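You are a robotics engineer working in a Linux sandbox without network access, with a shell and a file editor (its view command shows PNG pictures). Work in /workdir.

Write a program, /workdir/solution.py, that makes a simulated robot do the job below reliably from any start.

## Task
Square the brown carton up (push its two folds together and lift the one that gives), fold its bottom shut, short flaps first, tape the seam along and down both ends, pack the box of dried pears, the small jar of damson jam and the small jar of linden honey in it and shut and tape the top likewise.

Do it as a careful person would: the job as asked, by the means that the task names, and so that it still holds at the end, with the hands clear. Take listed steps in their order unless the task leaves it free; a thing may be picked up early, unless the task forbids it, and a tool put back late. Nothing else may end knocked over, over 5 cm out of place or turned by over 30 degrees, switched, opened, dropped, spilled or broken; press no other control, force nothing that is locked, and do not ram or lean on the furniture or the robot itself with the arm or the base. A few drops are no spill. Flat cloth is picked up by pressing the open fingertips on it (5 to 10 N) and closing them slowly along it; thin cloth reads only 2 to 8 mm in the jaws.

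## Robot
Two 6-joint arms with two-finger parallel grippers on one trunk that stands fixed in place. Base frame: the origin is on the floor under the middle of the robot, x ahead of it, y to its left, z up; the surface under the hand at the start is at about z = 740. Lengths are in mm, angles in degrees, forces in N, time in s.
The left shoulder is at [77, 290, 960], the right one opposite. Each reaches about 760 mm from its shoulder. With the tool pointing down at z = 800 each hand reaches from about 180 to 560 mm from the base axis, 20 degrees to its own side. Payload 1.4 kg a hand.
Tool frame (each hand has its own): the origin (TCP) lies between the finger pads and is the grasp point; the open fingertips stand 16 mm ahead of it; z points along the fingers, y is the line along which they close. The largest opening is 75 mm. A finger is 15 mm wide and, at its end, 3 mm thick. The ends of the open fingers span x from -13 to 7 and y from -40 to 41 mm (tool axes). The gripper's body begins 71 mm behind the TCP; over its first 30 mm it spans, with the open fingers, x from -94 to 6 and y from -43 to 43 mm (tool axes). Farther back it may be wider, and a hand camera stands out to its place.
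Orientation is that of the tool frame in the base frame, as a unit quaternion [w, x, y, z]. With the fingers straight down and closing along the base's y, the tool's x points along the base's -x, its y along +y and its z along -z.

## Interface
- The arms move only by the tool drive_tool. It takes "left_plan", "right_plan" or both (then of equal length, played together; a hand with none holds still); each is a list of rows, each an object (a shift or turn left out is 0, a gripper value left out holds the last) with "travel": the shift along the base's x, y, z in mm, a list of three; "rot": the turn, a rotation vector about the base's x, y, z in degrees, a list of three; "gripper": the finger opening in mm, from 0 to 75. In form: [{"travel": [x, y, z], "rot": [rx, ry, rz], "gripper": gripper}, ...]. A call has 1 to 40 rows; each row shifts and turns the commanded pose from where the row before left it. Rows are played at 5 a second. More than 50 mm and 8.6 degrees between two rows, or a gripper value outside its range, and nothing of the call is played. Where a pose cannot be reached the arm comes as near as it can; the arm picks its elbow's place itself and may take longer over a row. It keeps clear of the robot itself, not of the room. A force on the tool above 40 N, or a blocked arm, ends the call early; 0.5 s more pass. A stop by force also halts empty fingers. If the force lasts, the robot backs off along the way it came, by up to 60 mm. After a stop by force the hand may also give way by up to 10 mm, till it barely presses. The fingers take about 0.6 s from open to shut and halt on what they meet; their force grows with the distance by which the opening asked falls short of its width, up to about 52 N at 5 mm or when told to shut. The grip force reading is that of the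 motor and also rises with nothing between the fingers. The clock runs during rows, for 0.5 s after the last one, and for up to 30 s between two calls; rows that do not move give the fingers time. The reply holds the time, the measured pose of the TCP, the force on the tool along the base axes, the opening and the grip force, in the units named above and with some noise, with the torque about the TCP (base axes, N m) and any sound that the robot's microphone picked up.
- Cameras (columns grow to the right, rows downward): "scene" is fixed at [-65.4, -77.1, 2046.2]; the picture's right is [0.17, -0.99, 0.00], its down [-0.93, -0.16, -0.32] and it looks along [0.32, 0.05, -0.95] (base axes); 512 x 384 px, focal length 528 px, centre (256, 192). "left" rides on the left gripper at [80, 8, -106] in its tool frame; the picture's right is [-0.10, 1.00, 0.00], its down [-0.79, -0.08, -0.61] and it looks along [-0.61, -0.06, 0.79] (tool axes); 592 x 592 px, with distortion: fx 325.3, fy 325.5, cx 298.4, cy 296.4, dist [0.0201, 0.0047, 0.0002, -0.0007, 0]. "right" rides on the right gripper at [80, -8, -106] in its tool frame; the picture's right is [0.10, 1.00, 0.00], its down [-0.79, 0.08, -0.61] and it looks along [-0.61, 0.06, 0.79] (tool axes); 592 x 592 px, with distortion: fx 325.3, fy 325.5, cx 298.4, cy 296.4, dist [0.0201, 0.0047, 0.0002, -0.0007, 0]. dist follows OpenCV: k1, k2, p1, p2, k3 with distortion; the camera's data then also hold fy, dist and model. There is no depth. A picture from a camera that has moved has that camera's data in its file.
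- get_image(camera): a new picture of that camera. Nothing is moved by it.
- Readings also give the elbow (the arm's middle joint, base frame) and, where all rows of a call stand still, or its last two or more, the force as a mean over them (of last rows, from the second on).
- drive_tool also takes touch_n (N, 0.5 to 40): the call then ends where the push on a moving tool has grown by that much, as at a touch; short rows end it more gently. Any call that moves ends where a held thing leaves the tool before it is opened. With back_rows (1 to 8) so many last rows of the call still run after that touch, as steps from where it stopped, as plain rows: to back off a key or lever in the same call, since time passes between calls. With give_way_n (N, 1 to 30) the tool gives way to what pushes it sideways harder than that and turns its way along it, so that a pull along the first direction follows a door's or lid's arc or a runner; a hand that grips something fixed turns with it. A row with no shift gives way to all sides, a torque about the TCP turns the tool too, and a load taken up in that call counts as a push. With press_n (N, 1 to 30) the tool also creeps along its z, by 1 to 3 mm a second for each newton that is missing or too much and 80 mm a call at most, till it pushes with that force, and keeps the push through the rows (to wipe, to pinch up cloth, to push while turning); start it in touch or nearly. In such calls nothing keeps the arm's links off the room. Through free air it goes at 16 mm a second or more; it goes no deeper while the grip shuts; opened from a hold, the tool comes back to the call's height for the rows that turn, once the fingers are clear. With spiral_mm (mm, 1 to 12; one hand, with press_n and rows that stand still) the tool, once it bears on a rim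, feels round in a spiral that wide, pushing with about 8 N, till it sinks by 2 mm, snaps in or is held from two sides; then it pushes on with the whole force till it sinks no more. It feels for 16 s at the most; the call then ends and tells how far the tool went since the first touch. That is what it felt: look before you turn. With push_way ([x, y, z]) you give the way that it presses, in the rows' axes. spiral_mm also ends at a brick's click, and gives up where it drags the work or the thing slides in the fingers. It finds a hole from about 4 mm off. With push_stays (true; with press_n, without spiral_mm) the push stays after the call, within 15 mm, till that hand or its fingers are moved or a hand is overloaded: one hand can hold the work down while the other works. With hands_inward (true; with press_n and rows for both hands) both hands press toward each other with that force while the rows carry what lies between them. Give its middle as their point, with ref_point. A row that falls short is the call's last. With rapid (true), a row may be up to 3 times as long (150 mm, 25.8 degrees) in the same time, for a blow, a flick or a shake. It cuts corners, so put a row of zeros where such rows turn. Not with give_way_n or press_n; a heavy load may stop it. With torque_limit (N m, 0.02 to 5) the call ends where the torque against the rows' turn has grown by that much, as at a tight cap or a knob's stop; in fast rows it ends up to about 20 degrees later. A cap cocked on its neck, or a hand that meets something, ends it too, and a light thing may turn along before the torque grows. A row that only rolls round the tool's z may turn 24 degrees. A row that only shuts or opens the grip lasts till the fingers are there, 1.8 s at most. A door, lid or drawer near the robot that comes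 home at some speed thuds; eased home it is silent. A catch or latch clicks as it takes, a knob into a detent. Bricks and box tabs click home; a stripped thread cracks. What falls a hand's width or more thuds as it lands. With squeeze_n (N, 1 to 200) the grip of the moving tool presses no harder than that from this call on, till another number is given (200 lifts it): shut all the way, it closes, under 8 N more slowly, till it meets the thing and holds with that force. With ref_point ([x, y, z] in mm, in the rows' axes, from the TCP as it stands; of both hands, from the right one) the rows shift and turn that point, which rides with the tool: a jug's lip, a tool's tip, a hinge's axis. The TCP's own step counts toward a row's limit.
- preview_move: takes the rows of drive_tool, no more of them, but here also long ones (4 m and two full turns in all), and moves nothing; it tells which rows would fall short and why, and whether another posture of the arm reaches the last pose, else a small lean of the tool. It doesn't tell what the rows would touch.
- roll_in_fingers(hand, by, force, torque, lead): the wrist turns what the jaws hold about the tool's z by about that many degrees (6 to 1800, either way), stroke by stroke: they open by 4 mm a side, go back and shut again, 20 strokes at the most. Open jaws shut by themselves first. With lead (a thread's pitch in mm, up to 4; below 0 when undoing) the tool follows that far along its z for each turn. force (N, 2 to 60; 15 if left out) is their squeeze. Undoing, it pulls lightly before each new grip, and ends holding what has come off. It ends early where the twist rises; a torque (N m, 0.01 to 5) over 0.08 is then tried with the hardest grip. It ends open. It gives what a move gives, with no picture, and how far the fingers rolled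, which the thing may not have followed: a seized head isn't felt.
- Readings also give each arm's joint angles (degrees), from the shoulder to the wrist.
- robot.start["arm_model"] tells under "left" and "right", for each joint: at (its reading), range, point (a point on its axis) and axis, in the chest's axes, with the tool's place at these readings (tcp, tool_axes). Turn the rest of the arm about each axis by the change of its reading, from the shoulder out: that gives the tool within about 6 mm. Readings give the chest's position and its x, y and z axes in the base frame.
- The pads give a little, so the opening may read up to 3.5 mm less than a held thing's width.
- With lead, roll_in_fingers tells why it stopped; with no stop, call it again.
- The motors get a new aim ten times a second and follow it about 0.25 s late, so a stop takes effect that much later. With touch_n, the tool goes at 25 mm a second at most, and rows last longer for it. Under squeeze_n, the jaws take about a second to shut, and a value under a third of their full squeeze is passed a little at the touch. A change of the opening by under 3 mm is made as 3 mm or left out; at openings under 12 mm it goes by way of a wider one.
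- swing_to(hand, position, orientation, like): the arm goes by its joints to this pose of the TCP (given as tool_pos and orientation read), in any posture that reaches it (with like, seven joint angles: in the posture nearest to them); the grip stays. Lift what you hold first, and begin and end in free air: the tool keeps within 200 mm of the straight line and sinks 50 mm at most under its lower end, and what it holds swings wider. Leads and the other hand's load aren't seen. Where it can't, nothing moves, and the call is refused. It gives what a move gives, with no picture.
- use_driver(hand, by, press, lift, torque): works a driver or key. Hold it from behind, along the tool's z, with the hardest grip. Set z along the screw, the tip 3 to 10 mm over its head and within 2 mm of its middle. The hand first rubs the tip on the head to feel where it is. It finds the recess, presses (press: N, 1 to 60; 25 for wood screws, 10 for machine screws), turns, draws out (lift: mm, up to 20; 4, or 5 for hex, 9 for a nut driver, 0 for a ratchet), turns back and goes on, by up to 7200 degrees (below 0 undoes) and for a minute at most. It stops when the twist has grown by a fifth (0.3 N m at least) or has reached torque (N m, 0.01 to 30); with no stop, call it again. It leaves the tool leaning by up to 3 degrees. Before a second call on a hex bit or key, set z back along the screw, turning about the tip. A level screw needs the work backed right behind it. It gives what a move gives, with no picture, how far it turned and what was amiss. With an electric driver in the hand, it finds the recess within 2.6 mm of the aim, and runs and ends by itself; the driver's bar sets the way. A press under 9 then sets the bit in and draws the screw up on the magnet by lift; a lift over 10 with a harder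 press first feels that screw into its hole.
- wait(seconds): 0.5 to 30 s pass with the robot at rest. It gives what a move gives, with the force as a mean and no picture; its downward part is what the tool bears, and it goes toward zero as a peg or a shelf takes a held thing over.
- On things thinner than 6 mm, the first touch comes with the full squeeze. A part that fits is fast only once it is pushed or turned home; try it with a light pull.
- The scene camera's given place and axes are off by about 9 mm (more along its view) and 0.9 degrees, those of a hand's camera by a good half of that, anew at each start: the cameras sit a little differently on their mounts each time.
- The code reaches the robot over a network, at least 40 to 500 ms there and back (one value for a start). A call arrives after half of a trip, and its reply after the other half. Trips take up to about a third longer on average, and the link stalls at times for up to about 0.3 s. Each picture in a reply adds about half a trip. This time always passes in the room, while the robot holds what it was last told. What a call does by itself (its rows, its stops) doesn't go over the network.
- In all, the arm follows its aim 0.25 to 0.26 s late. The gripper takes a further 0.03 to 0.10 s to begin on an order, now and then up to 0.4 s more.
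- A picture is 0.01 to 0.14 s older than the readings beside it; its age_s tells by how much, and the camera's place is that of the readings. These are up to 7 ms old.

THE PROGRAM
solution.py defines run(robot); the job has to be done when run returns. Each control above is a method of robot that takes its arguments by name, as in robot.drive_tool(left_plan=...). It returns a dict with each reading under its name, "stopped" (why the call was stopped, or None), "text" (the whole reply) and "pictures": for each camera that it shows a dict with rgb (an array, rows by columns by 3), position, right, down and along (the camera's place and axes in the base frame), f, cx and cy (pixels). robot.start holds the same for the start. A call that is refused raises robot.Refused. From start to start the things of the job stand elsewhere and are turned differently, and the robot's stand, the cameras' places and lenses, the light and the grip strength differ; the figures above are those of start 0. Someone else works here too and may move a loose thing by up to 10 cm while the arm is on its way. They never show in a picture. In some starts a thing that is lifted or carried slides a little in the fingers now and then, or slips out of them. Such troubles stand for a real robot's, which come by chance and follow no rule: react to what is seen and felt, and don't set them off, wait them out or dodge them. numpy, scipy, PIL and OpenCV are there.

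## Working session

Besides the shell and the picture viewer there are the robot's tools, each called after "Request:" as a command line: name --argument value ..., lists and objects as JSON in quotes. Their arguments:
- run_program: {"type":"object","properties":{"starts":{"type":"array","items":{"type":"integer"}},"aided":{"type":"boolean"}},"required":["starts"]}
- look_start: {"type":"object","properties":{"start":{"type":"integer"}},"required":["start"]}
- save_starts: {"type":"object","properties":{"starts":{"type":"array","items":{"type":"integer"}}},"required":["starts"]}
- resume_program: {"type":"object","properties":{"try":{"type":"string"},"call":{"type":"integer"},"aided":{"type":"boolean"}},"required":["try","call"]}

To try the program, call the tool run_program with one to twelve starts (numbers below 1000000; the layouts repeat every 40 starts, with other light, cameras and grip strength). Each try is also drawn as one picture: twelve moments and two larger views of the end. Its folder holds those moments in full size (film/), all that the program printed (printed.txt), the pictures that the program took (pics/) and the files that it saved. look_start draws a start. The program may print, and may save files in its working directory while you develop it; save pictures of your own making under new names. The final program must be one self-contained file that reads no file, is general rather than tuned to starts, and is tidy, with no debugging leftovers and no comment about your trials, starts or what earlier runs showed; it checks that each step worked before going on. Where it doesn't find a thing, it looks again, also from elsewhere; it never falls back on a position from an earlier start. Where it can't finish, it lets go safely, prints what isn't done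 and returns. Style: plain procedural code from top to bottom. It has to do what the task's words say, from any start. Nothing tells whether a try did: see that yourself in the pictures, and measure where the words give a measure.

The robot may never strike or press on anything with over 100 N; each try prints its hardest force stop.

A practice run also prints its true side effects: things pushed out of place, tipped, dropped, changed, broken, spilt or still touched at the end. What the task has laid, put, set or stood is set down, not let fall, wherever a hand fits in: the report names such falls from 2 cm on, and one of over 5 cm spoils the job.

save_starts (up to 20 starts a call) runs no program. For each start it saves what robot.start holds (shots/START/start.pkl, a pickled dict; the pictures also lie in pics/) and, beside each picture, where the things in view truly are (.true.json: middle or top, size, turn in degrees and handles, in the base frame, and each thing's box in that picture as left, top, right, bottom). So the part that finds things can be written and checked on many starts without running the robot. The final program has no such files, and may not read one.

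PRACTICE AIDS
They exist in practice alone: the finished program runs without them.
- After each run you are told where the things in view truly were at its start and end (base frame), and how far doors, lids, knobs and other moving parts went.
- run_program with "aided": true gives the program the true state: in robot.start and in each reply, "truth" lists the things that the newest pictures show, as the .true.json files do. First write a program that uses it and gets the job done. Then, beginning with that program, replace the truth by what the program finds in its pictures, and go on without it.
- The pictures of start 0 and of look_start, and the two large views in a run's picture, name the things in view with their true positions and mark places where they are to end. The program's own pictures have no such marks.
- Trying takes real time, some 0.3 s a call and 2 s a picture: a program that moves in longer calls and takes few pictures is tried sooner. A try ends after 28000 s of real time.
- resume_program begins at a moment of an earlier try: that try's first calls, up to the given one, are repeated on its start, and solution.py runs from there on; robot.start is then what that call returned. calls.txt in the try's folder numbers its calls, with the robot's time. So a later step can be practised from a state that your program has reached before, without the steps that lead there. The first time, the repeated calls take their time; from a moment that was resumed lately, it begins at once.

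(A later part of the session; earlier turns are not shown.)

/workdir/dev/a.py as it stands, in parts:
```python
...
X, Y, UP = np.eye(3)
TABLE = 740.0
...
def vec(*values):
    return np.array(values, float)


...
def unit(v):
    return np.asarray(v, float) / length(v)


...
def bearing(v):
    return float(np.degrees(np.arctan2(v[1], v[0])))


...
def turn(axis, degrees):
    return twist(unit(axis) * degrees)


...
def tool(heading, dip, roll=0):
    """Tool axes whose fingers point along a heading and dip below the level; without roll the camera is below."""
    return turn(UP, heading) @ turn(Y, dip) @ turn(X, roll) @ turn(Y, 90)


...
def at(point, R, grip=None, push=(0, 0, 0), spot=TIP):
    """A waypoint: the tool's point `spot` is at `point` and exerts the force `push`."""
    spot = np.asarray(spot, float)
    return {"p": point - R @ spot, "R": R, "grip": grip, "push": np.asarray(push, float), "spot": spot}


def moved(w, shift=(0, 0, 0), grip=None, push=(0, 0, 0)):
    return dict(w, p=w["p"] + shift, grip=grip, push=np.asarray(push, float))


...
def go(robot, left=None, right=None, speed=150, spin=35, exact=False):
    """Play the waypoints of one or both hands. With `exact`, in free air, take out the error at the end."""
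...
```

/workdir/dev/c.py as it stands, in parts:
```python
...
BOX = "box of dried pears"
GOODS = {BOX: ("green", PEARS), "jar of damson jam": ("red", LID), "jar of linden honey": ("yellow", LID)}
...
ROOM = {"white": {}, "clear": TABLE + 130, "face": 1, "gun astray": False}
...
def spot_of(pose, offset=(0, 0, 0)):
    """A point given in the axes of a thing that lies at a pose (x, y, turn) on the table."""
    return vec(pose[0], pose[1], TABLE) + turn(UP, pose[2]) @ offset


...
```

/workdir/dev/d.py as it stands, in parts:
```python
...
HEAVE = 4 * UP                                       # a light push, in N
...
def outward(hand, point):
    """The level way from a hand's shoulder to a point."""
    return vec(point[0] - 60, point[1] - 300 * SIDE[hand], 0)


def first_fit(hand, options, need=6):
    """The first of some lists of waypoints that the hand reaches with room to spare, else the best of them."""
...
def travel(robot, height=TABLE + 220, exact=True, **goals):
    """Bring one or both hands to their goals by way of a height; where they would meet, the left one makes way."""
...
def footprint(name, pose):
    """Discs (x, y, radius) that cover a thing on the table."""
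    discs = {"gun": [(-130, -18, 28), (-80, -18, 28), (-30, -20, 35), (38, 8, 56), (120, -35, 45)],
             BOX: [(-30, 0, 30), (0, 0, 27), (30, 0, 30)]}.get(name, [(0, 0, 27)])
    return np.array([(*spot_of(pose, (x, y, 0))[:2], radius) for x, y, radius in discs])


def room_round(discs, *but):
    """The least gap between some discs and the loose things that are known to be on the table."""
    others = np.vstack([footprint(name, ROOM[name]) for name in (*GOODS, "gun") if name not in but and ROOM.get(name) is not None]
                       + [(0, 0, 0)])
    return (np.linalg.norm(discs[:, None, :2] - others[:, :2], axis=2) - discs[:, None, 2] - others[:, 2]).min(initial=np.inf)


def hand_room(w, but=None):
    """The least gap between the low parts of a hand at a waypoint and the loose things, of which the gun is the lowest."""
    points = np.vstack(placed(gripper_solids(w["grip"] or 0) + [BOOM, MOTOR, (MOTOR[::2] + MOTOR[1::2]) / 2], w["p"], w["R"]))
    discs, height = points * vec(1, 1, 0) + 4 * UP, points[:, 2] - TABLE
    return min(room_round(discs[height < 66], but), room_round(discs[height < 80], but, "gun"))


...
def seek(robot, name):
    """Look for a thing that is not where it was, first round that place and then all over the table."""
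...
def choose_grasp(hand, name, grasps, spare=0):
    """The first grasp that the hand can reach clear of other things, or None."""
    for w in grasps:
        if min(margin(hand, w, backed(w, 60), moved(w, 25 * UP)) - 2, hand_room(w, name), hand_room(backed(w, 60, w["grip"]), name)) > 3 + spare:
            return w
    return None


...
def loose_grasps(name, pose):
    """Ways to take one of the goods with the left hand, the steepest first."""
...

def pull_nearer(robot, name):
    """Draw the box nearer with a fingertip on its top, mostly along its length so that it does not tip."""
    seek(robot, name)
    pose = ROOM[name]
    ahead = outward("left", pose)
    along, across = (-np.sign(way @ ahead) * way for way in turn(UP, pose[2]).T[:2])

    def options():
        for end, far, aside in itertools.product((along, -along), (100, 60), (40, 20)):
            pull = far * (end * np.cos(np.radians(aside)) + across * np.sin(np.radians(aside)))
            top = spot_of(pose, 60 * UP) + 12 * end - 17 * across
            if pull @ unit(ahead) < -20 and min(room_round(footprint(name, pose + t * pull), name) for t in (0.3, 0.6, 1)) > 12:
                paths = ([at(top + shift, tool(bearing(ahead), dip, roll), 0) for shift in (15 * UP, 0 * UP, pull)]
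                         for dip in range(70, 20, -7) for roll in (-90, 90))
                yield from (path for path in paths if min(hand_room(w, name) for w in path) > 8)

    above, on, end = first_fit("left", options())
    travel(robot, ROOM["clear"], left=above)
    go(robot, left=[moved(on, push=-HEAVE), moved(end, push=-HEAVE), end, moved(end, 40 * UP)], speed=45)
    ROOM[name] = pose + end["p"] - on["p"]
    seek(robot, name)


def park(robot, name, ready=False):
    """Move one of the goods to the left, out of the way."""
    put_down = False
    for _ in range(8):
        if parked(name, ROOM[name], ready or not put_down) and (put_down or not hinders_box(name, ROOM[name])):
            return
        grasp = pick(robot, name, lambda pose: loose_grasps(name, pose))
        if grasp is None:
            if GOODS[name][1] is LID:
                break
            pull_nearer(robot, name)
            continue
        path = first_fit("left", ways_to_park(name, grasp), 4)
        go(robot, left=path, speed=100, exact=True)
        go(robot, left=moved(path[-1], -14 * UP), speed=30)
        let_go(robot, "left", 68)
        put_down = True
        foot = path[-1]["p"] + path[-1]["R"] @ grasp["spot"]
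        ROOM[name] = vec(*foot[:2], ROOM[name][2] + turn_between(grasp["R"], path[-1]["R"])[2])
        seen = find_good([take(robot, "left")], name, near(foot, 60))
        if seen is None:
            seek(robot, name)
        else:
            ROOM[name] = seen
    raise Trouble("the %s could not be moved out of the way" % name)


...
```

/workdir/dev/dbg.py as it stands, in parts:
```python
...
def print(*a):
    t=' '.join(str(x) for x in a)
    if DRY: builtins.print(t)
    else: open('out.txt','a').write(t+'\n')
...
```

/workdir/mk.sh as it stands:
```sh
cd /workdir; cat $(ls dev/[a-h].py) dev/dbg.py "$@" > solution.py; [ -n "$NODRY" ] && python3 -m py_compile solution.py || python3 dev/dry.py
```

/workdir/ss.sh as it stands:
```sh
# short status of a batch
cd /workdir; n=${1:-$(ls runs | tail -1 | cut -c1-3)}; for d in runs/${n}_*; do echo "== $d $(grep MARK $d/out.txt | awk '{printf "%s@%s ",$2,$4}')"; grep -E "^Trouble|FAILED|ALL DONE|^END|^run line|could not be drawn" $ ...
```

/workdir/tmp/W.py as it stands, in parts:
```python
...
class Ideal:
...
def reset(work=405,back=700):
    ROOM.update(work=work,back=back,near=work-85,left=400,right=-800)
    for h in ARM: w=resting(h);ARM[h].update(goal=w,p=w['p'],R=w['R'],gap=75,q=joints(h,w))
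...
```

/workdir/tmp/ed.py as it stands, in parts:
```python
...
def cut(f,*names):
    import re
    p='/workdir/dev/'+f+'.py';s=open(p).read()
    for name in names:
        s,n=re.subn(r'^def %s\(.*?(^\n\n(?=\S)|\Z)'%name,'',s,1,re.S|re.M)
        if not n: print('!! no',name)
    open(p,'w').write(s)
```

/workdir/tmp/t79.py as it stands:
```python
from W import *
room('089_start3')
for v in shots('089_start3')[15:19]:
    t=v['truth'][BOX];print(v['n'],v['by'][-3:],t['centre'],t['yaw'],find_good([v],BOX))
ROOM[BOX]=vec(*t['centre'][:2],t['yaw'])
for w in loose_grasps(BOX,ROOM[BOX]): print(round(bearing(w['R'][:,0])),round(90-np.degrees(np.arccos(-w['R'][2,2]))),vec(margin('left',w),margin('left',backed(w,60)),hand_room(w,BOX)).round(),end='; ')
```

```bash
cd /workdir/tmp && cat W.py ed.py && python3 t79.py
```

```text
# offline sweep: run steps against an ideal robot, record margins per go() call
from L import *
import L,traceback
from scipy.spatial import cKDTree
REC=[];ALL=[0];GUNNED=[0]
def hull(o): return np.unique(np.vstack([(s[:,None]+s).reshape(-1,3)/2 for s in gripper_solids(o)+[BOOM]]+[MOTOR]),axis=0)
HG,HC=hull(22),hull(0)
GP=np.vstack([block(range(-153,-22,26),(-29,-7),(14,44)),drum(55,4,54)+vec(38,7.5,0),drum(12,2,56)[::3]+vec(141,-50,0),block(range(-20,141,20),(-45,-20),(0,))])
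class Ideal:
    def __getattr__(s,n): return lambda **k: None
def armpts(h,w):
    P=links(h,joints(h,w))[0];return np.vstack([np.linspace(P[i],P[i+1],8) for i in (1,2,3,4)])
def mygo(robot,left=None,right=None,**k):
    paths={h:[w] if isinstance(w,dict) else list(w) for h,w in(('left',left),('right',right)) if w}
    n=max(map(len,paths.values()));P={h:[ARM[h]['goal']]+paths.get(h,[]) for h in ARM};P={h:p+p[-1:]*(n+1-len(p)) for h,p in P.items()}
    m=np.full(7,999.)
    for i in range(n):
        for t in(0.33,0.67,1):
            w={h:between(P[h][i],P[h][i+1],t) for h in ARM};c={h:(HG if GUNNED[0] and h=='right' else HAND)@w[h]['R'].T+w[h]['p'] for h in ARM};a={h:armpts(h,w[h]) for h in ARM}
            d=lambda A,B:cKDTree(A).query(B)[0].min()
            al=np.vstack(list(c.values())+[L.EXTRA(w)]);al=al[(np.abs(al[:,1]+100)<350)&(al[:,2]<1040)]
            m=np.minimum(m,[margin('left',w['left']),margin('right',w['right']),d(c['left'],c['right']),min(d(a['left'],c['right'])-45,d(a['right'],c['left'])-45,d(a['left'],a['right'])-90),(ROOM['back']+0.65*(al[:,2]-TABLE)-al[:,0]).min() if len(al) else 999,min(np.hypot(a[h][:,0]+30,(np.abs(a[h][:,1])-40).clip(0)).min()-78 for h in ARM),d((GP@ROOM['held'][1].T+ROOM['held'][0])@w['right']['R'].T+w['right']['p'],HC@w['left']['R'].T+w['left']['p']) if GUNNED[0] else 999])
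    for h in ARM: w=P[h][-1];ARM[h].update(goal=dict(w,grip=None),p=w['p'],R=w['R'],q=joints(h,w))
    f=[x for x in traceback.extract_stack() if '/dev/' in x.filename and x.name not in('both','travel','look','rest','follow')];REC.append(('%s:%d'%(f[-1].name,f[-1].lineno) if f else '-',m));return 'rip snap'
L.EXTRA=lambda w:np.zeros((0,3));L.go=mygo;L.pause=L.dbg=lambda *a:None;L.grip=lambda r,h,o,s=0:o or 3;L.take=lambda r,c:None
def reset(work=405,back=700):
    ROOM.update(work=work,back=back,near=work-85,left=400,right=-800)
    for h in ARM: w=resting(h);ARM[h].update(goal=w,p=w['p'],R=w['R'],gap=75,q=joints(h,w))
def sweep(fn,cases,lim=(4,4,25,25,10,15,15)):
    R={}
    for c in cases:
        REC.clear()
        try: fn(*c)
        except Trouble as e: print(c,e) if str(e) not in R.setdefault(0,[]) else 0;R[0].append(str(e))
        for k,m in REC: R.setdefault(k,[]).append((m,c))
    R.pop(0,0)
    for k,v in R.items():
        M=np.array([m for m,c in v]);bad=['%s%s'%(n,v[M[:,i].argmin()][1]) for i,n in enumerate(('L','R','hh','arm','leaf','mast','gun')) if M[:,i].min()<lim[i]]
        (bad or ALL[0]) and print(k,M.min(0).round().astype(int),*bad)
import sys
def sub(f,*pairs):
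    p='/workdir/dev/'+f+'.py';s=open(p).read()
    for a,b in zip(pairs[::2],pairs[1::2]):
        if s.count(a)!=1: print('!!',f,s.count(a),'x',a[:70]);continue
        s=s.replace(a,b)
    open(p,'w').write(s)
def put(f,*defs):
    """replace (or append) top level functions"""
    import re
    p='/workdir/dev/'+f+'.py';s=open(p).read()
    for d in defs:
        d=d.strip('\n')+'\n';name=re.match(r'def (\w+)',d).group(1)
        m=re.search(r'^def %s\(.*?(?=^\n\n\S|\Z)'%name,s,re.S|re.M)
        s=s[:m.start()]+d+s[m.end():] if m else s.rstrip('\n')+'\n\n\n'+d
    open(p,'w').write(s)
def cut(f,*names):
    import re
    p='/workdir/dev/'+f+'.py';s=open(p).read()
    for name in names:
        s,n=re.subn(r'^def %s\(.*?(^\n\n(?=\S)|\Z)'%name,'',s,1,re.S|re.M)
        if not n: print('!! no',name)
    open(p,'w').write(s)
33 ['carry_out', 'survey', 'look_round'] [268.0, 94.0, 770.0] -90.0 None
47 ['make_room', 'park', 'pick'] [233.0, 44.0, 770.0] -93.0 [229.3  42.6  86.9]
50 ['pull_nearer', 'seek', 'look'] [233.0, 44.0, 770.0] -93.0 [231.8  42.   88.1]
63 ['pull_nearer', 'seek', 'look'] [233.0, 44.0, 770.0] -93.0 [232.7  41.1  87.7]
87 90 [  2.   2. 113.]; -93 90 [-15. -15. 113.]; 87 82 [  2.   4. 113.]; -93 82 [-19. -20. 113.]; 87 82 [  2.   2. 109.]; -93 82 [-12. -11. 113.]; 87 74 [  3.   5. 102.]; -93 74 [-22. -24. 100.]; 87 74 [  4.   1. 110.]; -93 74 [ -9.  -6. 107.]; 87 66 [  3.   6. 103.]; -93 66 [-26. -28. 100.]; 87 66 [  4.   1. 111.]; -93 66 [ -7.  -2. 107.]; 87 58 [  3.   6. 104.]; -93 58 [-30. -33. 100.]; 87 58 [  4.  -3. 111.]; -93 58 [ -5.   2. 107.]; 87 50 [  3.   6. 105.]; -93 50 [-34. -37. 101.]; 
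```

```bash
cd /workdir && ./ss.sh 089; cat dev/f.py
```

```text
== runs/089_start10 m0@43 m1@94 m2@138 m3@230 m4@303 m5@388 m6@471 m7@518 m8@561 m9@601 m10@703 
1 Trouble in taping one half of the top: the tape gun is out of reach.
3 Trouble in taping one half of the top: the right hand finds no way to its work.
1 FAILED taping one half of the top
1 END call 749 t=1465 cpu=42
== runs/089_start12 m0@42 m1@94 m2@139 m3@226 m4@385 m5@473 m6@513 m7@563 m8@603 m9@645 m10@757 m11@804 m12@879 m13@901 
1 Trouble in taping one half of the bottom: a move was stopped (stopped in row 7 (right hand): the held thing left the tool; the commanded pose is now t
1 ALL DONE
1 END call 901 t=1790 cpu=52
== runs/089_start16 m0@45 m1@113 m2@171 m3@264 
1 Trouble in taping one half of the bottom: a move was stopped (stopped in row 9 (right hand): the held thing left the tool; the commanded pose is now t
1 Trouble in taping one half of the bottom: the gun was not found again.
1 Trouble in taping one half of the bottom: the tape gun is out of reach.
1 Trouble in taping one half of the bottom: the right hand finds no way to its work.
1 FAILED taping one half of the bottom
1 END call 372 t=782 cpu=37
== runs/089_start2 m0@45 m1@104 m2@146 m3@243 m4@314 m5@404 
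4 Trouble in turning the carton over: the right hand finds no way to its work.
1 FAILED turning the carton over
1 END call 474 t=927 cpu=35
== runs/089_start22 m0@44 m1@99 m2@140 m3@235 m4@308 m5@395 m6@440 m7@492 m8@530 m9@568 m10@678 m11@731 m12@887 m13@905 
1 Trouble in taping the other half of the top: the tape did not stick all along.
1 ALL DONE
1 END call 905 t=1826 cpu=53
== runs/089_start3 m0@44 
4 Trouble in making room: the left hand finds no way to its work.
1 FAILED making room
1 END call 99 t=151 cpu=17
== runs/089_start44 m0@44 m1@137 m2@201 m3@297 m4@371 m5@459 m6@504 m7@557 m8@601 m9@648 m10@744 m11@796 m12@877 m13@898 
1 Trouble in making room: a move was stopped (stopped in row 11 (left hand): the held thing left the tool; the commanded pose is now the measured one).
1 ALL DONE
1 END call 898 t=1881 cpu=50
== runs/089_start45 m0@44 m1@124 m2@173 m3@261 m4@333 m5@422 m6@463 m7@512 m8@545 m9@581 m10@683 m11@733 
1 Trouble in making room: a move was stopped (stopped in row 7 (left hand): the held thing left the tool; the commanded pose is now the measured one).
1 Trouble in taping the other half of the top: a move was stopped (stopped in row 12 (right hand): the held thing left the tool; the commanded pose is n
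1 Trouble in taping the other half of the top: the gun was not found again.
1 Trouble in taping the other half of the top: the tape gun is out of reach.
1 Trouble in taping the other half of the top: a move was stopped (stopped in row 14 (right hand): the force on the tool passed its limit at 40 N (the r
1 FAILED taping the other half of the top
1 END call 884 t=2060 cpu=56
== runs/089_start6 m0@45 m1@74 m2@148 m3@238 m4@310 
1 Trouble in taping the other half of the bottom: a move was stopped (stopped in row 9 (right hand): the held thing left the tool; the commanded pose is
2 Trouble in taping the other half of the bottom: the gun could not be taken hold of.
1 Trouble in taping the other half of the bottom: a move was stopped (stopped in row 17 (right hand): the force on the tool passed its limit at 63 N (th
1 FAILED taping the other half of the bottom
1 END call 544 t=1159 cpu=45
== runs/089_start7 m0@44 m1@99 m2@144 m3@237 m4@304 m5@393 m6@437 m7@490 m8@525 m9@562 m10@666 m11@717 m12@796 m13@819 
1 ALL DONE
1 END call 819 t=1893 cpu=49
== runs/089_start81 m0@44 m1@103 m2@167 m3@254 m4@324 m5@416 m6@459 m7@508 m8@540 m9@574 m10@672 m11@726 m12@798 m13@822 
1 ALL DONE
1 END call 822 t=1623 cpu=49
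== runs/089_start9 m0@45 m1@86 m2@133 m3@231 m4@297 m5@393 m6@433 m7@482 m8@519 m9@564 m10@657 m11@711 m12@789 m13@808 
1 ALL DONE
1 END call 808 t=1556 cpu=48


# ---------------------------------------------------------------- taping

ROLLER = vec(141.5, -50.5, 29)                       # the gun's roller, in the axes of the lying gun


def gun_grasps(pose, way, places, tilts):
    """Grasps of the gun's handle with the hand's camera behind it (-1), or over its nose as needed for taping (1).

    On an overturned gun, the broad side of the fingers keeps behind the side plate."""
    nose = turn(UP, pose[2]) @ X
    return [grasp_at(pose, vec(along, -18 * ROOM["face"], 7), frame(nose * np.tan(np.radians(tilt)) - UP, way * nose), TIP)
            for along in places for tilt in tilts if ROOM["face"] and (max(way, ROOM["face"]) > 0 or along < tilt - 105)]


def off_carton(*waypoints):
    """Whether the hand keeps clear of the standing carton."""
    points = np.vstack([HAND @ w["R"].T + w["p"] for w in waypoints]) - spot_of(ROOM["carton"])
    return (np.abs(points @ turn(UP, ROOM["carton"][2])) > (120, 90, ROOM["clear"] - TABLE - 15)).any(1).all()


def gun_stand():
    """Where the gun lies between its uses, turned so that the right hand can take it for taping."""
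    return vec(ROOM["work"] + 10, -450, 54)


def gun_on_end():
    return rolling(vec(ROOM["work"] + 25, -420, -68), 0, 0, 48, 100)


def hold_gun(foot, axes):
    """Note where the gun's foot and axes are in those of the right hand."""
    ROOM["held"], ARM["right"]["load"] = (foot, axes), (3.8, foot + axes @ vec(10, 0, 29))


def lay_gun(robot, goal):
    go(robot, right=holding_gun(goal, 16), speed=70, exact=True)
    go(robot, right=holding_gun(goal, -1), speed=25)
    let_go(robot, "right", 55)
    ROOM["gun"], ROOM["gun astray"] = goal, False


def carry_gun(robot, goal):
    """Carry the held gun close over the table, as far toward a pose as the arm allows, and lay it down."""
    start, angle = ROOM["gun"], wrap(goal[2] - ROOM["gun"][2])
    courses = [np.linspace(start, (*(start + share * (goal - start))[:2], start[2] + part * whole), 9) + np.outer((0, 2, 3, 3, 3, 3, 3, 2, 0), bow * X)
               for share in (1, 0.6, 0.3) for part in (1, 0.6, 0.3, 0) for whole in (angle, angle - np.copysign(360, angle))
               for bow in (0, 6, 12) if abs(whole) < 250]
    course = max(courses, key=lambda poses: min(2, margin("right", *[holding_gun(p, 18) for p in poses])))
    go(robot, right=[holding_gun(p, 18) for p in course], speed=70, spin=25)
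    lay_gun(robot, course[-1])


def nudge_gun(robot):
    """Draw the gun nearer with a fingertip behind its handle, or behind its roll if it stands on an edge."""
    pose, ahead = ROOM["gun"], unit(outward("right", ROOM["gun"]))
    across = turn(UP, pose[2]) @ Y
    behind = np.copysign(1, across @ ahead) * across
    point = spot_of(pose, (-70, -18 * ROOM["face"], 15)) if ROOM["face"] else spot_of(pose, (35, 0, 80)) + 25 * behind

    def options():
        for dip, roll in itertools.product(range(83, 40, -7), (0, 90 * np.sign(-across @ ahead))):
            start, end = point + (32 + 30 * (behind @ ahead) / np.tan(np.radians(dip))) * behind, point - 85 * unit(behind + 0.7 * ahead)
            yield [at(tip, tool(bearing(ahead), dip, roll), 0) for tip in (start + 50 * UP, start, end, end + 12 * behind + 60 * UP)]

    ROOM["gun astray"] = True
    follow_paths(robot, {"right": first_fit("right", options(), 3)}, TABLE + 260)


def tip_gun(robot):
    """Take the gun that stands on an edge by its roll or handle, lead it to a free place, and lean it over onto its side plate."""
    pose, (hub, roll, handle, corners) = ROOM["gun"], ROOM["lie"]
    pivot, holds = roll * X - 27 * hub, ((roll - 2 * hub, 38), (handle, 6))
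    for swerve, tilt, way, (point, depth) in itertools.product(around(0, -180, 180, 30), around(0, -48, 48, 12), (1, -1), holds):
        R = frame(X * np.tan(np.radians(tilt)) - UP, way * X)
        tcp, start, end = point - depth * R @ UP, vec(*spot_of(pose, pivot)[:2], pose[2]), vec(ROOM["work"] + 30, -460, pose[2] + swerve)
        path = [at(spot_of(p), turn(UP, p[2]) @ turn(np.cross(hub, UP), lean) @ R, spot=(pivot - tcp) @ R)
                for p, lean in ((start, 0), (end - swerve * UP, 0), (end - swerve / 2 * UP, 0), (end, 0), (end, 25), (end, 50))]
        whole = [backed(path[0], 50, 75), *path, backed(path[-1], 50)]
        if cdist(HAND[HAND[:, 2] < -58], (corners - tcp) @ R).min() > 28 and off_carton(*whole) and margin("right", *whole) > 3:
            ROOM["gun astray"] = True
            travel(robot, TABLE + 260, right=whole[0])
            go(robot, right=path[0], speed=28)
            if grip(robot, "right", 0, 30) > 20:
                go(robot, right=path, speed=60, spin=20)
            let_go(robot, "right", ARM["right"]["gap"] / 2 + 37)
            return
    nudge_gun(robot)


def flip_gun(robot):
    """Turn the overturned gun over its nose: it pivots in slack fingers while it leans on the table, and is held fast between."""
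    def tipped(angle, lean, lift):
        cos, sin = np.cos(np.radians(angle)), np.sin(np.radians(angle))
        place = pose - np.interp(angle, (48, 132), (0, 38)) * UP
        W = turn(UP, place[2]) @ turn(X, np.interp(angle, (48, 90, 132), (0, 25, 0)))
        height = 29 * abs(cos) + 12 * sin - (W @ turn(Y, angle) @ (ROLLER * (1, ROOM["face"], 1) - handle))[2] + lift
        return at(spot_of(place, handle * (cos, 1, 0) + height * UP), W @ turn(Y, 21 - lean) @ axes.T, spot=foot + axes @ handle)

    if not pick(robot, "gun", lambda place: gun_grasps(place, -1, (-102,), (21,))):
        raise Trouble("the overturned tape gun is out of reach")
    pose, (foot, axes), handle = ROOM["gun"], ROOM["held"], vec(-110, -18 * ROOM["face"], 29)
    for weight, squeeze, steps in ((2, 6, ((0, 21, 0), (48, 33, 0))), (3.8, 200, ((48, 33, 14), (132, -51, 14))), (2, 6, ((132, -51, 0), (180, -15, 0)))):
        ARM["right"]["load"] = (weight, TIP)
        grip(robot, "right", 0, squeeze)
        go(robot, right=[tipped(*step) for step in np.linspace(*steps, 7)], speed=70, spin=25)
        dbg('tipped')
    let_go(robot, "right", 55)


def move_gun(robot, goal):
    """Bring the lying gun to a pose, the right way up."""
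    def grasps(pose):
        ways = gun_grasps(pose, -1, (-60, -80, -100), around(15, -15, 45, 6)) + gun_grasps(pose, 1, (-52, -80), around(1, -23, 13, 6))
        return sorted(filter(off_carton, ways), key=lambda w: -min(4, margin("right", carried(w, pose, aim), carried(w, pose, aim, 18))) // 4)

    if ROOM["gun astray"]:
        seek_gun(robot)
    for _ in range(12):
        aim = goal if ROOM["face"] > 0 else vec(400, -458, -99)
        if not ROOM["face"]:
            tip_gun(robot)
        elif length((ROOM["gun"] - aim)[:2]) < 22 and abs(wrap(ROOM["gun"][2] - aim[2])) < 7:
            if ROOM["face"] > 0:
                return
            flip_gun(robot)
        elif pick(robot, "gun", grasps):
            carry_gun(robot, aim)
        else:
            nudge_gun(robot)
        seek_gun(robot)
    raise Trouble("the tape gun could not be brought to its place")


def raise_gun(robot, pose):
    """Take the gun for taping, turn it nose down close over the table, and lift it beside the carton."""
    if not pick(robot, "gun", lambda place: gun_grasps(place, 1, (-52,), (1, 6, -4, 11))):
        raise Trouble("the tape gun is out of reach")
    check_gun(robot)
    go(robot, right=holding_gun(ROOM["gun"], 30), speed=60)
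    go(robot, right=swing("right", gun_on_end()), speed=120)
    check_gun(robot)
    go(robot, right=gun_ready(pose), speed=90)


def rolling(pose, hinge, along, height, pitch, forward=0, down=0, aside=0):
    """The gun's roller at a place along the seam and above the flaps' folds, its nose pitched down."""
    W, (foot, axes) = turn(UP, pose[2]), ROOM["held"]
    return at(spot_of(pose, (along, aside, hinge + height)), W @ turn(Y, pitch) @ turn(X, 90) @ axes.T, None,
              W @ vec(forward, 0, -down), foot + axes @ ROLLER)


def shift_roller(error):
    """Note that the roller lies this far from where it was reckoned to be, as the gun has turned or slid in the fingers."""
    foot, axes = ROOM["held"]
    reckoned = foot + axes @ ROLLER
    found = reckoned + ARM["right"]["R"].T @ error
    axes = twist(np.degrees(np.cross(unit(reckoned), unit(found)))) @ axes
    ROOM["held"] = (found - axes @ ROLLER, axes)


def aim_roller(robot, pose, hinge):
    """Hold the roller beyond the seam's far end, where the left camera sees how far off the seam it is."""
    before = take(robot, "left")
    for _ in range(3):
        hover = rolling(pose, hinge, 130, 36, 100)
        go(robot, right=[hover] * 3, speed=80)
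        error = find_roller(before, take(robot, "left"), where("right", hover["spot"]), turn(UP, pose[2]))
        dbg('aim',error if error is None else turn(UP,-pose[2])@error)
        if error is None:
            return
        shift_roller(error)
        if length(error) < 12:
            return


def tape_seam(robot, pose, hinge):
    """With the left hand holding the flaps shut, roll tape up the far end and along the seam past its middle.

    Gives how often the tape was heard to unreel on the end wall."""
    def on_flaps(along, height, opening=None, down=0):
        return at(spot_of(pose, (along, 0, hinge + height)), tool(pose[2], 54), opening, -down * UP)

    def roll(*steps):
        return both(robot, *[against("left", rolling(pose, hinge, *step)) for step in steps], speed=40, spin=20).count("rip")

    travel(robot, TABLE + hinge + 80, left=on_flaps(-35, 62, 66))
    go(robot, left=[on_flaps(-35, *step) for step in ((36, 66), (20, 60, 6), (8, 55, 10), (8, 55, 16))], speed=40)
    dbg('held')
    if where("left")[2] > TABLE + hinge + 20:
        raise Trouble("the flaps do not lie flat")
    aim_roller(robot, pose, hinge)
    go(robot, right=[rolling(pose, hinge, *step) for step in ((150, 20, 102), (150, -30, 104), (134, -46, 108))], speed=80, exact=True)
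    rips, seam = 0, turn(UP, pose[2]) @ X
    for force, aside in ((5, 0), (6.5, -8), (8, 8)):
        if rips < 2:
            rips += roll(*[(along, -46, 108, -push, 0, aside) for along, push in ((122, 0), (116, 2), (116, force))])
            shift_roller(seam * np.clip((spot_of(pose, 116 * X) - where("right", ARM["right"]["goal"]["spot"])) @ seam, -20, 20))
            dbg('end',rips,gunerr(pose,hinge))
            rips += roll((116, -8, 108, -force, 0, aside), (120, -8, 108, 0, 0, aside))
    roll((122, 12, 106), (108, 24, 102), (94, 24, 98), (92, 16, 98, 0, 2), (92, 16, 98, 0, 5))
    dbg('top',rips,gunerr(pose,hinge))
    roll((24, 16, 98, -1, 5))
    go(robot, left=[on_flaps(-35, 8), on_flaps(-35, 18), on_flaps(-76, 18), on_flaps(-76, 8, 55, 8)], speed=60)
    roll((-22, 16, 98, -1, 5))
    dbg('seam',gunerr(pose,hinge))
    go(robot, right=[rolling(pose, hinge, *step) for step in ((-20, 45, 100), (110, 45, 100, 0, 0, -40))] + [gun_ready(pose)], speed=90)
    go(robot, left=[on_flaps(-76, 8), raised("left", on_flaps(-76, 60), 0)], speed=60)
    return rips


def lower_gun(robot):
    check_gun(robot)
    go(robot, right=gun_on_end(), speed=90)
    go(robot, right=swing("right", holding_gun(gun_stand(), 30)), speed=120)
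    lay_gun(robot, gun_stand())


def check_gun(robot):
    """See how the gun sits in the fingers."""
    seen = find_held_gun(take(robot, "right"), ROOM["held"])
    if seen is None or ARM["right"]["gap"] < 15:
        raise Trouble("the tape gun slipped from the fingers")
    hold_gun(*seen)
    dbg('gun',seen[0]+seen[1]@ROLLER,gunerr())


def holding_gun(pose, lift):
    """The waypoint at which the held gun lies level above a pose."""
    return at(spot_of(pose, lift * UP), turn(UP, pose[2]) @ ROOM["held"][1].T, spot=ROOM["held"][0])


def tape(robot, upright, second):
    """Tape one half of the seam that is on top and down its end; for the second half, turn the carton round first."""
    hinge, ROOM["clear"] = HINGE[upright], TABLE + HINGE[upright] + 70
    move_gun(robot, gun_stand())
    pose = turn_carton(robot, upright, work_pose()) if second else look_standing(robot, upright, FOLDED)
    raise_gun(robot, pose)
    ROOM["rips", upright, second] = ROOM.get(("rips", upright, second), 0) + tape_seam(robot, pose, hinge)
    lower_gun(robot)
    pose = look_standing(robot, upright, SHUT)
    top, wanted = (hinge + BOARD) * UP, np.arange(8) >= (0 if second else 4)
    seen = tape_seen(ROOM["views"], pose, top, Y)
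    if not seen[wanted].all():
        seen |= tape_seen(look(robot, spot_of(pose, top), 400, 42, aside=15, height=TABLE + hinge + 60), pose, top, Y)
    dbg('taped',seen.astype(int))
    if not seen[wanted].all() or not ROOM["rips", upright, second]:
        raise Trouble("the tape did not stick all along")
    if not second:
        ROOM["carton"] = pose + (0, 0, 180)


def gun_ready(pose):
    """The gun held nose down beside the carton's far end."""
    return rolling(pose, HINGE[False], 150, 10, 100, aside=-110)
```

```bash
cd /workdir/tmp; python3 - <<'E'
from ed import *
cut('d','pull_nearer')
s=open('/workdir/dev/d.py').read()
new='''def slide_box(robot):
    """Slide the box to where it can be taken, with a fingertip on its top and mostly along its length so that it does not tip."""
    seek(robot, BOX)
    pose, ahead = ROOM[BOX], outward("left", ROOM[BOX])
    wanted = -unit(ahead) if pose[0] > 330 else unit(2 * X + Y)
    along, across = (np.sign(way @ wanted) * way for way in turn(UP, pose[2]).T[:2])
    postures = [(90, 0), (98, 0), *itertools.product(range(70, 20, -7), (-90, 90))]

    def options():
        for end, far, aside in itertools.product((along, -along), (100, 60), (40, 20)):
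            pull = far * (end * np.cos(np.radians(aside)) + across * np.sin(np.radians(aside)))
            top = spot_of(pose, 60 * UP) + 12 * end - 17 * across
            if pull @ wanted > 20 and min(room_round(footprint(BOX, pose + t * pull), BOX) for t in (0.3, 0.6, 1)) > 12:
                paths = ([at(top + shift, tool(bearing(ahead), *posture), 0) for shift in (15 * UP, 0 * UP, pull)] for posture in postures)
                yield from (path for path in paths if min(hand_room(w, BOX) for w in path) > 8)

    above, on, end = first_fit("left", options())
    travel(robot, ROOM["clear"], left=above)
    go(robot, left=[moved(on, push=-HEAVE), moved(end, push=-HEAVE), end, moved(end, 40 * UP)], speed=45)
    ROOM[BOX] = pose + end["p"] - on["p"]
    seek(robot, BOX)


'''
s=s.replace('def park(robot',new+'def park(robot').replace('pull_nearer(robot, name)','slide_box(robot)')
open('/workdir/dev/d.py','w').write(s)
E
cat > t80.py <<'E'
from W import *
import L
reset(420,700);ROOM.update(near=140,left=420,clear=TABLE+130,gun=None)
for n in GOODS: ROOM[n]=None
L.seek=lambda r,n:None
J=[n for n in GOODS if n!=BOX][0]
for x in (185,200,220,240,270,330,450,560,620,680,720):
    row=[]
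    for y in range(-200,401,75):
        c=''
        for yaw in (0,45,90,135):
            ROOM[BOX]=vec(x,y,yaw);k=0
            try:
                while choose_grasp('left',BOX,loose_grasps(BOX,ROOM[BOX])) is None and k<5: slide_box(Ideal());k+=1
                c+=str(k)
            except Trouble: c+='X'
        ROOM[BOX]=None
        row.append(c+('.' if choose_grasp('left',J,loose_grasps(J,vec(x,y,0))) else 'J'))
    print(x,*row,flush=True)
E
timeout 550 python3 t80.py
```

```text
185 XXXXJ XXXXJ XXXXJ XXXXJ XXXX. XXXXJ 1XXXJ XXXXJ 1XXXJ
200 XXXXJ XXXXJ 0XXX. 0XXX. 0XXX. 0XXX. 0XX1. 0XXX. 01X1.
220 X0XX. 10XX. 00X1. 00X1. 00X0. 0010. 0010. 0010. 0010.
240 X00X. X00X. 0001. 0000. 0000. 0000. 0000. 0000. 0000.
270 100X. 1001. 0000. 0000. 0000. 0000. 0000. 0000. 0000.
330 0300. 0000. 0000. 0000. 0000. 0000. 0000. 0000. 0000.
450 1210. 0200. 0100. 0000. 0000. 0000. 0000. 0000. 0000.
560 2421. 1311. 0210. 0100. 0000. 0000. 0000. 0000. 0000.
620 2X22J 1321. 1311. 0210. 0110. 0010. 0010. 0010. 0010.
680 XXXXJ 2X22J 1321. 1221. 1121. 0121. 0121. 0121. 0121.
720 XXXXJ XXXXJ 2432J 1331. 1231. 1131. 1131. 1131. 1131.
```

```bash
cd /workdir && cat dev/x.py dev/x1.py tmp/R.py && NODRY=1 ./mk.sh dev/x.py dev/x1.py && ls runs/089_start6 | head -30
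```

```text
LAST=99
def dbg_fit(kind,x,share):
    if DRY: return
    t=''
    if TR and kind=='standing':
        p,c,f,up=true_standing(TR);e=x[:3]-p;e[2]=wrap(e[2],180);t='err %s'%e
    print(ROBOT[0].n,kind,x[:4].round().astype(int),'%.2f'%share,t,tr() if kind=='lying' or share<0.9 else '')
def truth_of(name): return next((t for n,t in TR.items() if n.endswith(name)),None)
def dbg_pick(name):
    t=truth_of(name)
    if t: print(ROBOT[0].n,'pick',name[-5:],ROOM[name].round(),'err',ROOM[name][:2]-t['centre'][:2])
def dbg_inside(name,seen):
    t=truth_of(name)
    if t: p=true_standing(TR)[0];print(ROBOT[0].n,'inside',name[-5:],seen,turn(UP,-p[2])@(t['centre']-spot_of(p)),t.get('tilt'))
def dbg_trouble():
    dbg(' '.join('%s line %d'%(f.name,f.lineno) for f in traceback.extract_tb(sys.exc_info()[2])[1:5]))
def main(robot):
    k=resumed(robot);first=int(k['name'][1:])+1 if k and k['name'][0]=='m' else 0
    if k and not first: ROOM['carton']=k['pose'];first={'q':2,'u4':3,'w':4,'y':5}[k['name']]
    if DRY: FP=[vec(412,-105,-90),vec(420,-120,-128),vec(535,-315,-128)];globals().update(find_flat=lambda v:FP.pop() if FP[1:] else FP[0],find_standing=lambda v,g,f,u:g,find_lying=lambda v,g,c:(g,88),lies_inside=lambda r,p,n:look(r,spot_of(p,60*UP),340,82,("left",)),find_tumbled=lambda v,g,T=[0,1,2]:(g,T.pop()),tape_seen=lambda v,p,h,a:np.full(8,abs(p[2]+60)<15),flap_angles=lambda *a:(52,52))
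    for i in range(first,min(LAST+1,len(STEPS))):
        if not carry_out(robot,*STEPS[i]): print('FAILED',STEPS[i][0]);return
        if i==0: print({k:round(ROOM[k]) for k in('near','left','right','back','work')},ROOM['gun'])
        mark(robot,'m%d'%i)
    print('ALL DONE')
def dbg_gun(o): print(ROBOT[0].n,'fallen',[int(max(x[0] for x in o[i:i+3])) for i in range(0,15,3)],[('%.2f'%(b[1]/(b[2]+1)),int(b[2]),b[3],b[4][0]) for b in[max(o,key=lambda x:x[0])]][0],[TR.get('red tape gun',{}).get(k) for k in('centre','yaw','tilt')])
def main(robot):
    resumed(robot)
    try: move_gun(robot,gun_stand())
    except Trouble as e: print(e);dbg_trouble();free_hands(robot)
    print(TR['red tape gun'])
# regression: R.py pattern [names]  -> errors of find_good on survey views and on pick views
from L import *
import L
SH=[];_f=L.fit
def f(*a):
    r=_f(*a);SH.append(r[1]);return r
L.fit=f
names=[n for n in GOODS if any(k in n for k in sys.argv[2:])] or list(GOODS)
for d in sorted(glob.glob(f'../runs/{sys.argv[1]}')):
    S=shots(d[8:])
    if len(S)<16 or S[0].get('by',['look_round'])[-1] not in('look_round','<listcomp>'): continue
    V=S[:16]
    for h in ARM: ARM[h].update(S[-1]['arm'][h])
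    for v in V: v['place'],v['axes']=camera_pose(v)
    balance(V);find_edges(V,np.zeros((1,3)));ROOM['gun']=find_gun(V);o=[]
    for n in names:
        tr=lambda v:vec(*next(t for k,t in v['truth'].items() if k.endswith(n))['centre'])
        e=lambda p,v:('--' if p is None else '%d'%length((p-tr(v))[:2]))+'/%d'%(100*SH[-1])
        o+=[n[-5:],e(find_good(V,n),V[-1])]
        for v in S[16:]:
            if v['camera']=='left' and v.get('by',[''])[-1] in('pick','park') and length((v['arm']['left']['p']-tr(v))[:2])<70: o.append(e(find_good([v],n,near(tr(v),130)),v))
    print(d[8:],*o,flush=True)
calls.txt
film
film.png
log.pkl
mark_m0.pkl
mark_m1.pkl
mark_m2.pkl
mark_m3.pkl
mark_m4.389.pkl
mark_m4.pkl
out.txt
pics
printed.txt
shots.pkl
solution.py
```

Request:
resume_program --try "089_start6" --call 389 --aided true

```text
start 6: the program ran to its end; ended at 926 s after 61 calls; force stops 0; side effects: none; picture: runs/097_start6/film.png
truly, at the start (base frame, mm): brown carton middle [547.0, -95.0, 742.0], turned -107.0 degrees; box of dried pears middle [335.0, -14.0, 770.0], turned -51.0 degrees; brown carton inside top [504.0, -82.0, 813.0], turned -107.0 degrees; small jar of damson jam middle [499.0, 252.0, 776.0], turned 87.0 degrees; small jar of linden honey middle [302.0, 138.0, 776.0], turned 73.0 degrees; brown carton back bottom flap middle [423.0, -204.0, 751.0], turned to 0.0 degrees (shut 90.0, open 0.0); brown carton right bottom flap middle [418.0, -234.0, 744.0], turned to -0.0 degrees (shut 90.0, open 0.0); brown carton front bottom flap middle [464.0, -70.0, 742.0], turned to 0.0 degrees (shut 90.0, open 0.0); brown carton left bottom flap middle [477.0, -42.0, 748.0], turned to 0.0 degrees (shut 90.0, open 0.0); brown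 carton back wall middle [506.0, -229.0, 751.0], turned to 178.0 degrees (shut 90.0, open 0.0); brown carton left wall middle [556.0, -66.0, 748.0], turned to 2.0 degrees (shut 90.0, open 0.0); brown carton back top flap middle [589.0, -254.0, 751.0], turned to 0.0 degrees (shut 90.0, open 0.0); brown carton front top flap middle [629.0, -120.0, 742.0], turned to 0.0 degrees (shut 90.0, open 0.0); brown carton left top flap middle [635.0, -90.0, 748.0], turned to 0.0 degrees (shut 90.0, open 0.0)
truly, at the end (base frame, mm): brown carton middle [478.0, -6.0, 861.0], turned 125.0 degrees; box of dried pears middle [296.0, 271.0, 770.0], turned -69.0 degrees; brown carton inside top [419.0, -46.0, 906.0], turned 125.0 degrees; small jar of damson jam middle [499.0, 252.0, 776.0], turned 87.0 degrees; small jar of linden honey middle [293.0, 400.0, 776.0], turned 131.0 degrees; red tape gun middle [430.0, -451.0, 769.0], turned 55.0 degrees; brown carton left wall middle [475.0, -128.0, 861.0], turned to 87.2 degrees (shut 90.0, open 0.0); brown carton right wall middle [360.0, 40.0, 861.0], turned to 87.2 degrees (shut 90.0, open 0.0); brown carton back wall middle [356.0, -82.0, 861.0], turned to 92.8 degrees (shut 90.0, open 0.0); brown carton left bottom flap middle [456.0, -97.0, 908.0], turned to 90.0 degrees (shut 90.0, open 0.0); brown carton back bottom flap middle [386.0, -61.0, 912.0], turned to 90.3 degrees (shut 90.0, open 0.0); brown carton right bottom flap middle [378.0, 10.0, 908.0], turned to 90.0 degrees (shut 90.0, open 0.0); brown carton left top flap middle [474.0, -127.0, 779.0], turned to 1.5 degrees (shut 90.0, open 0.0); brown carton back top flap middle [356.0, -82.0, 775.0], turned to -0.0 degrees (shut 90.0, open 0.0); brown carton right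 top flap middle [360.0, 40.0, 779.0], turned to -0.0 degrees (shut 90.0, open 0.0); brown carton front bottom flap middle [449.0, -26.0, 912.0], turned to 90.3 degrees (shut 90.0, open 0.0)
truly, parts that move: brown carton back bottom flap turns from 90 (shut) to 0 (open) degrees: 0 at the start, 0 to 90.3 on the way, 90.3 at the end; brown carton right bottom flap turns from 90 (shut) to 0 (open) degrees: -0 at the start, -0 to 90 on the way, 90 at the end; brown carton front bottom flap turns from 90 (shut) to 0 (open) degrees: 0 at the start, 0 to 90.3 on the way, 90.3 at the end; brown carton left bottom flap turns from 90 (shut) to 0 (open) degrees: 0 at the start, 0 to 90 on the way, 90 at the end; brown carton back wall turns from 90 (shut) to 0 (open) degrees: 178 at the start, 92.8 to 178 on the way, 92.8 at the end; brown carton left wall turns from 90 (shut) to 0 (open) degrees: 2 at the start, 2 to 87.2 on the way, 87.2 at the end; brown carton back top flap turns from 90 (shut) to 0 (open) degrees: 0 at the start, 0 to 0 on the way, -0 at the end; brown carton front top flap turns from 90 (shut) to 0 (open) degrees: 0 at the start, 0 to 0.6 on the way, 0.6 at the end
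```

```bash
cd /workdir && cat runs/097_start6/out.txt | cut -c1-170 | tail -12; cp -r dev dev_bak098; M=m1 ./mk.sh dev/x.py | grep -E "Trouble|DONE|dry|FAILED|line"; cd tmp; timeout 400 python3 R.py '089_start[1-4]*' | cut -c1-170
```

```text
resumed 089_start6/mark_m4.389.pkl
404 fallen [2126, 3391, 10007, 21017, 4818] ('0.86', 68975, array([ 417.4, -305.6,   92.3]), array([0., 1., 0.])) [[420.0, -307.0, 827.0], 89.0, 90]
430 fallen [30247, 12989, 7736, 2940, 7169] ('0.91', 69430, array([ 499.7, -398.2,  193.7]), array([0., 0., 1.])) [[501.0, -398.0, 769.0], -167.0, 0]
438 pick gun [ 499. -400. -167.] err [-2.  -1.5]
{'name': 'red tape gun', 'centre': [430.0, -451.0, 769.0], 'size': [307.0, 125.0, 58.0], 'yaw': 55.0, 'tilt': 0, 'foot_top_z': [740.0, 798.0], 'handles': [[391.0, -538.0,
END call 450 t=925 cpu=15
ALL DONE
dry left [-12. -22.  40. -73.  10. -89.] [ 49.  60. 150.  82. 110. 105.] t=1071
dry right [ -59.  -23.   34.  -67.    7. -117.] [ 77.  76. 145.  83. 143.  96.] t=1071
089_start10 pears 4/93 4/94 n jam 4/95 3/97 3/96 2/97 honey 2/77 4/91 --/0 1/88
089_start12 pears 5/89 2/92 1/97 1/96 n jam 3/93 2/95 2/97 2/98 honey 4/75 3/88 --/0 2/90
089_start16 pears 1/67 6/90 2/96 n jam 1/89 1/92 3/93 1/96 honey 3/64 3/76 1/81
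089_start2 pears 2/73 1/95 2/97 n jam 1/95 0/98 3/98 honey 2/77 5/88 4/66
089_start22 pears 7/62 3/92 3/96 3/95 n jam 5/93 5/96 4/98 3/98 honey 5/82 4/91 4/92 4/92
089_start3 pears 1/88 4/98 n jam 3/90 honey 2/77
089_start44 pears 3/55 1/93 1/96 1/96 n jam 3/82 4/91 3/97 4/94 2/97 2/96 honey 1/66 2/91 3/79 3/93 1/87
089_start45 pears 5/89 3/94 4/94 3/96 2/96 n jam 3/91 7/94 3/96 4/97 honey 4/81 4/93 3/87 4/89
```

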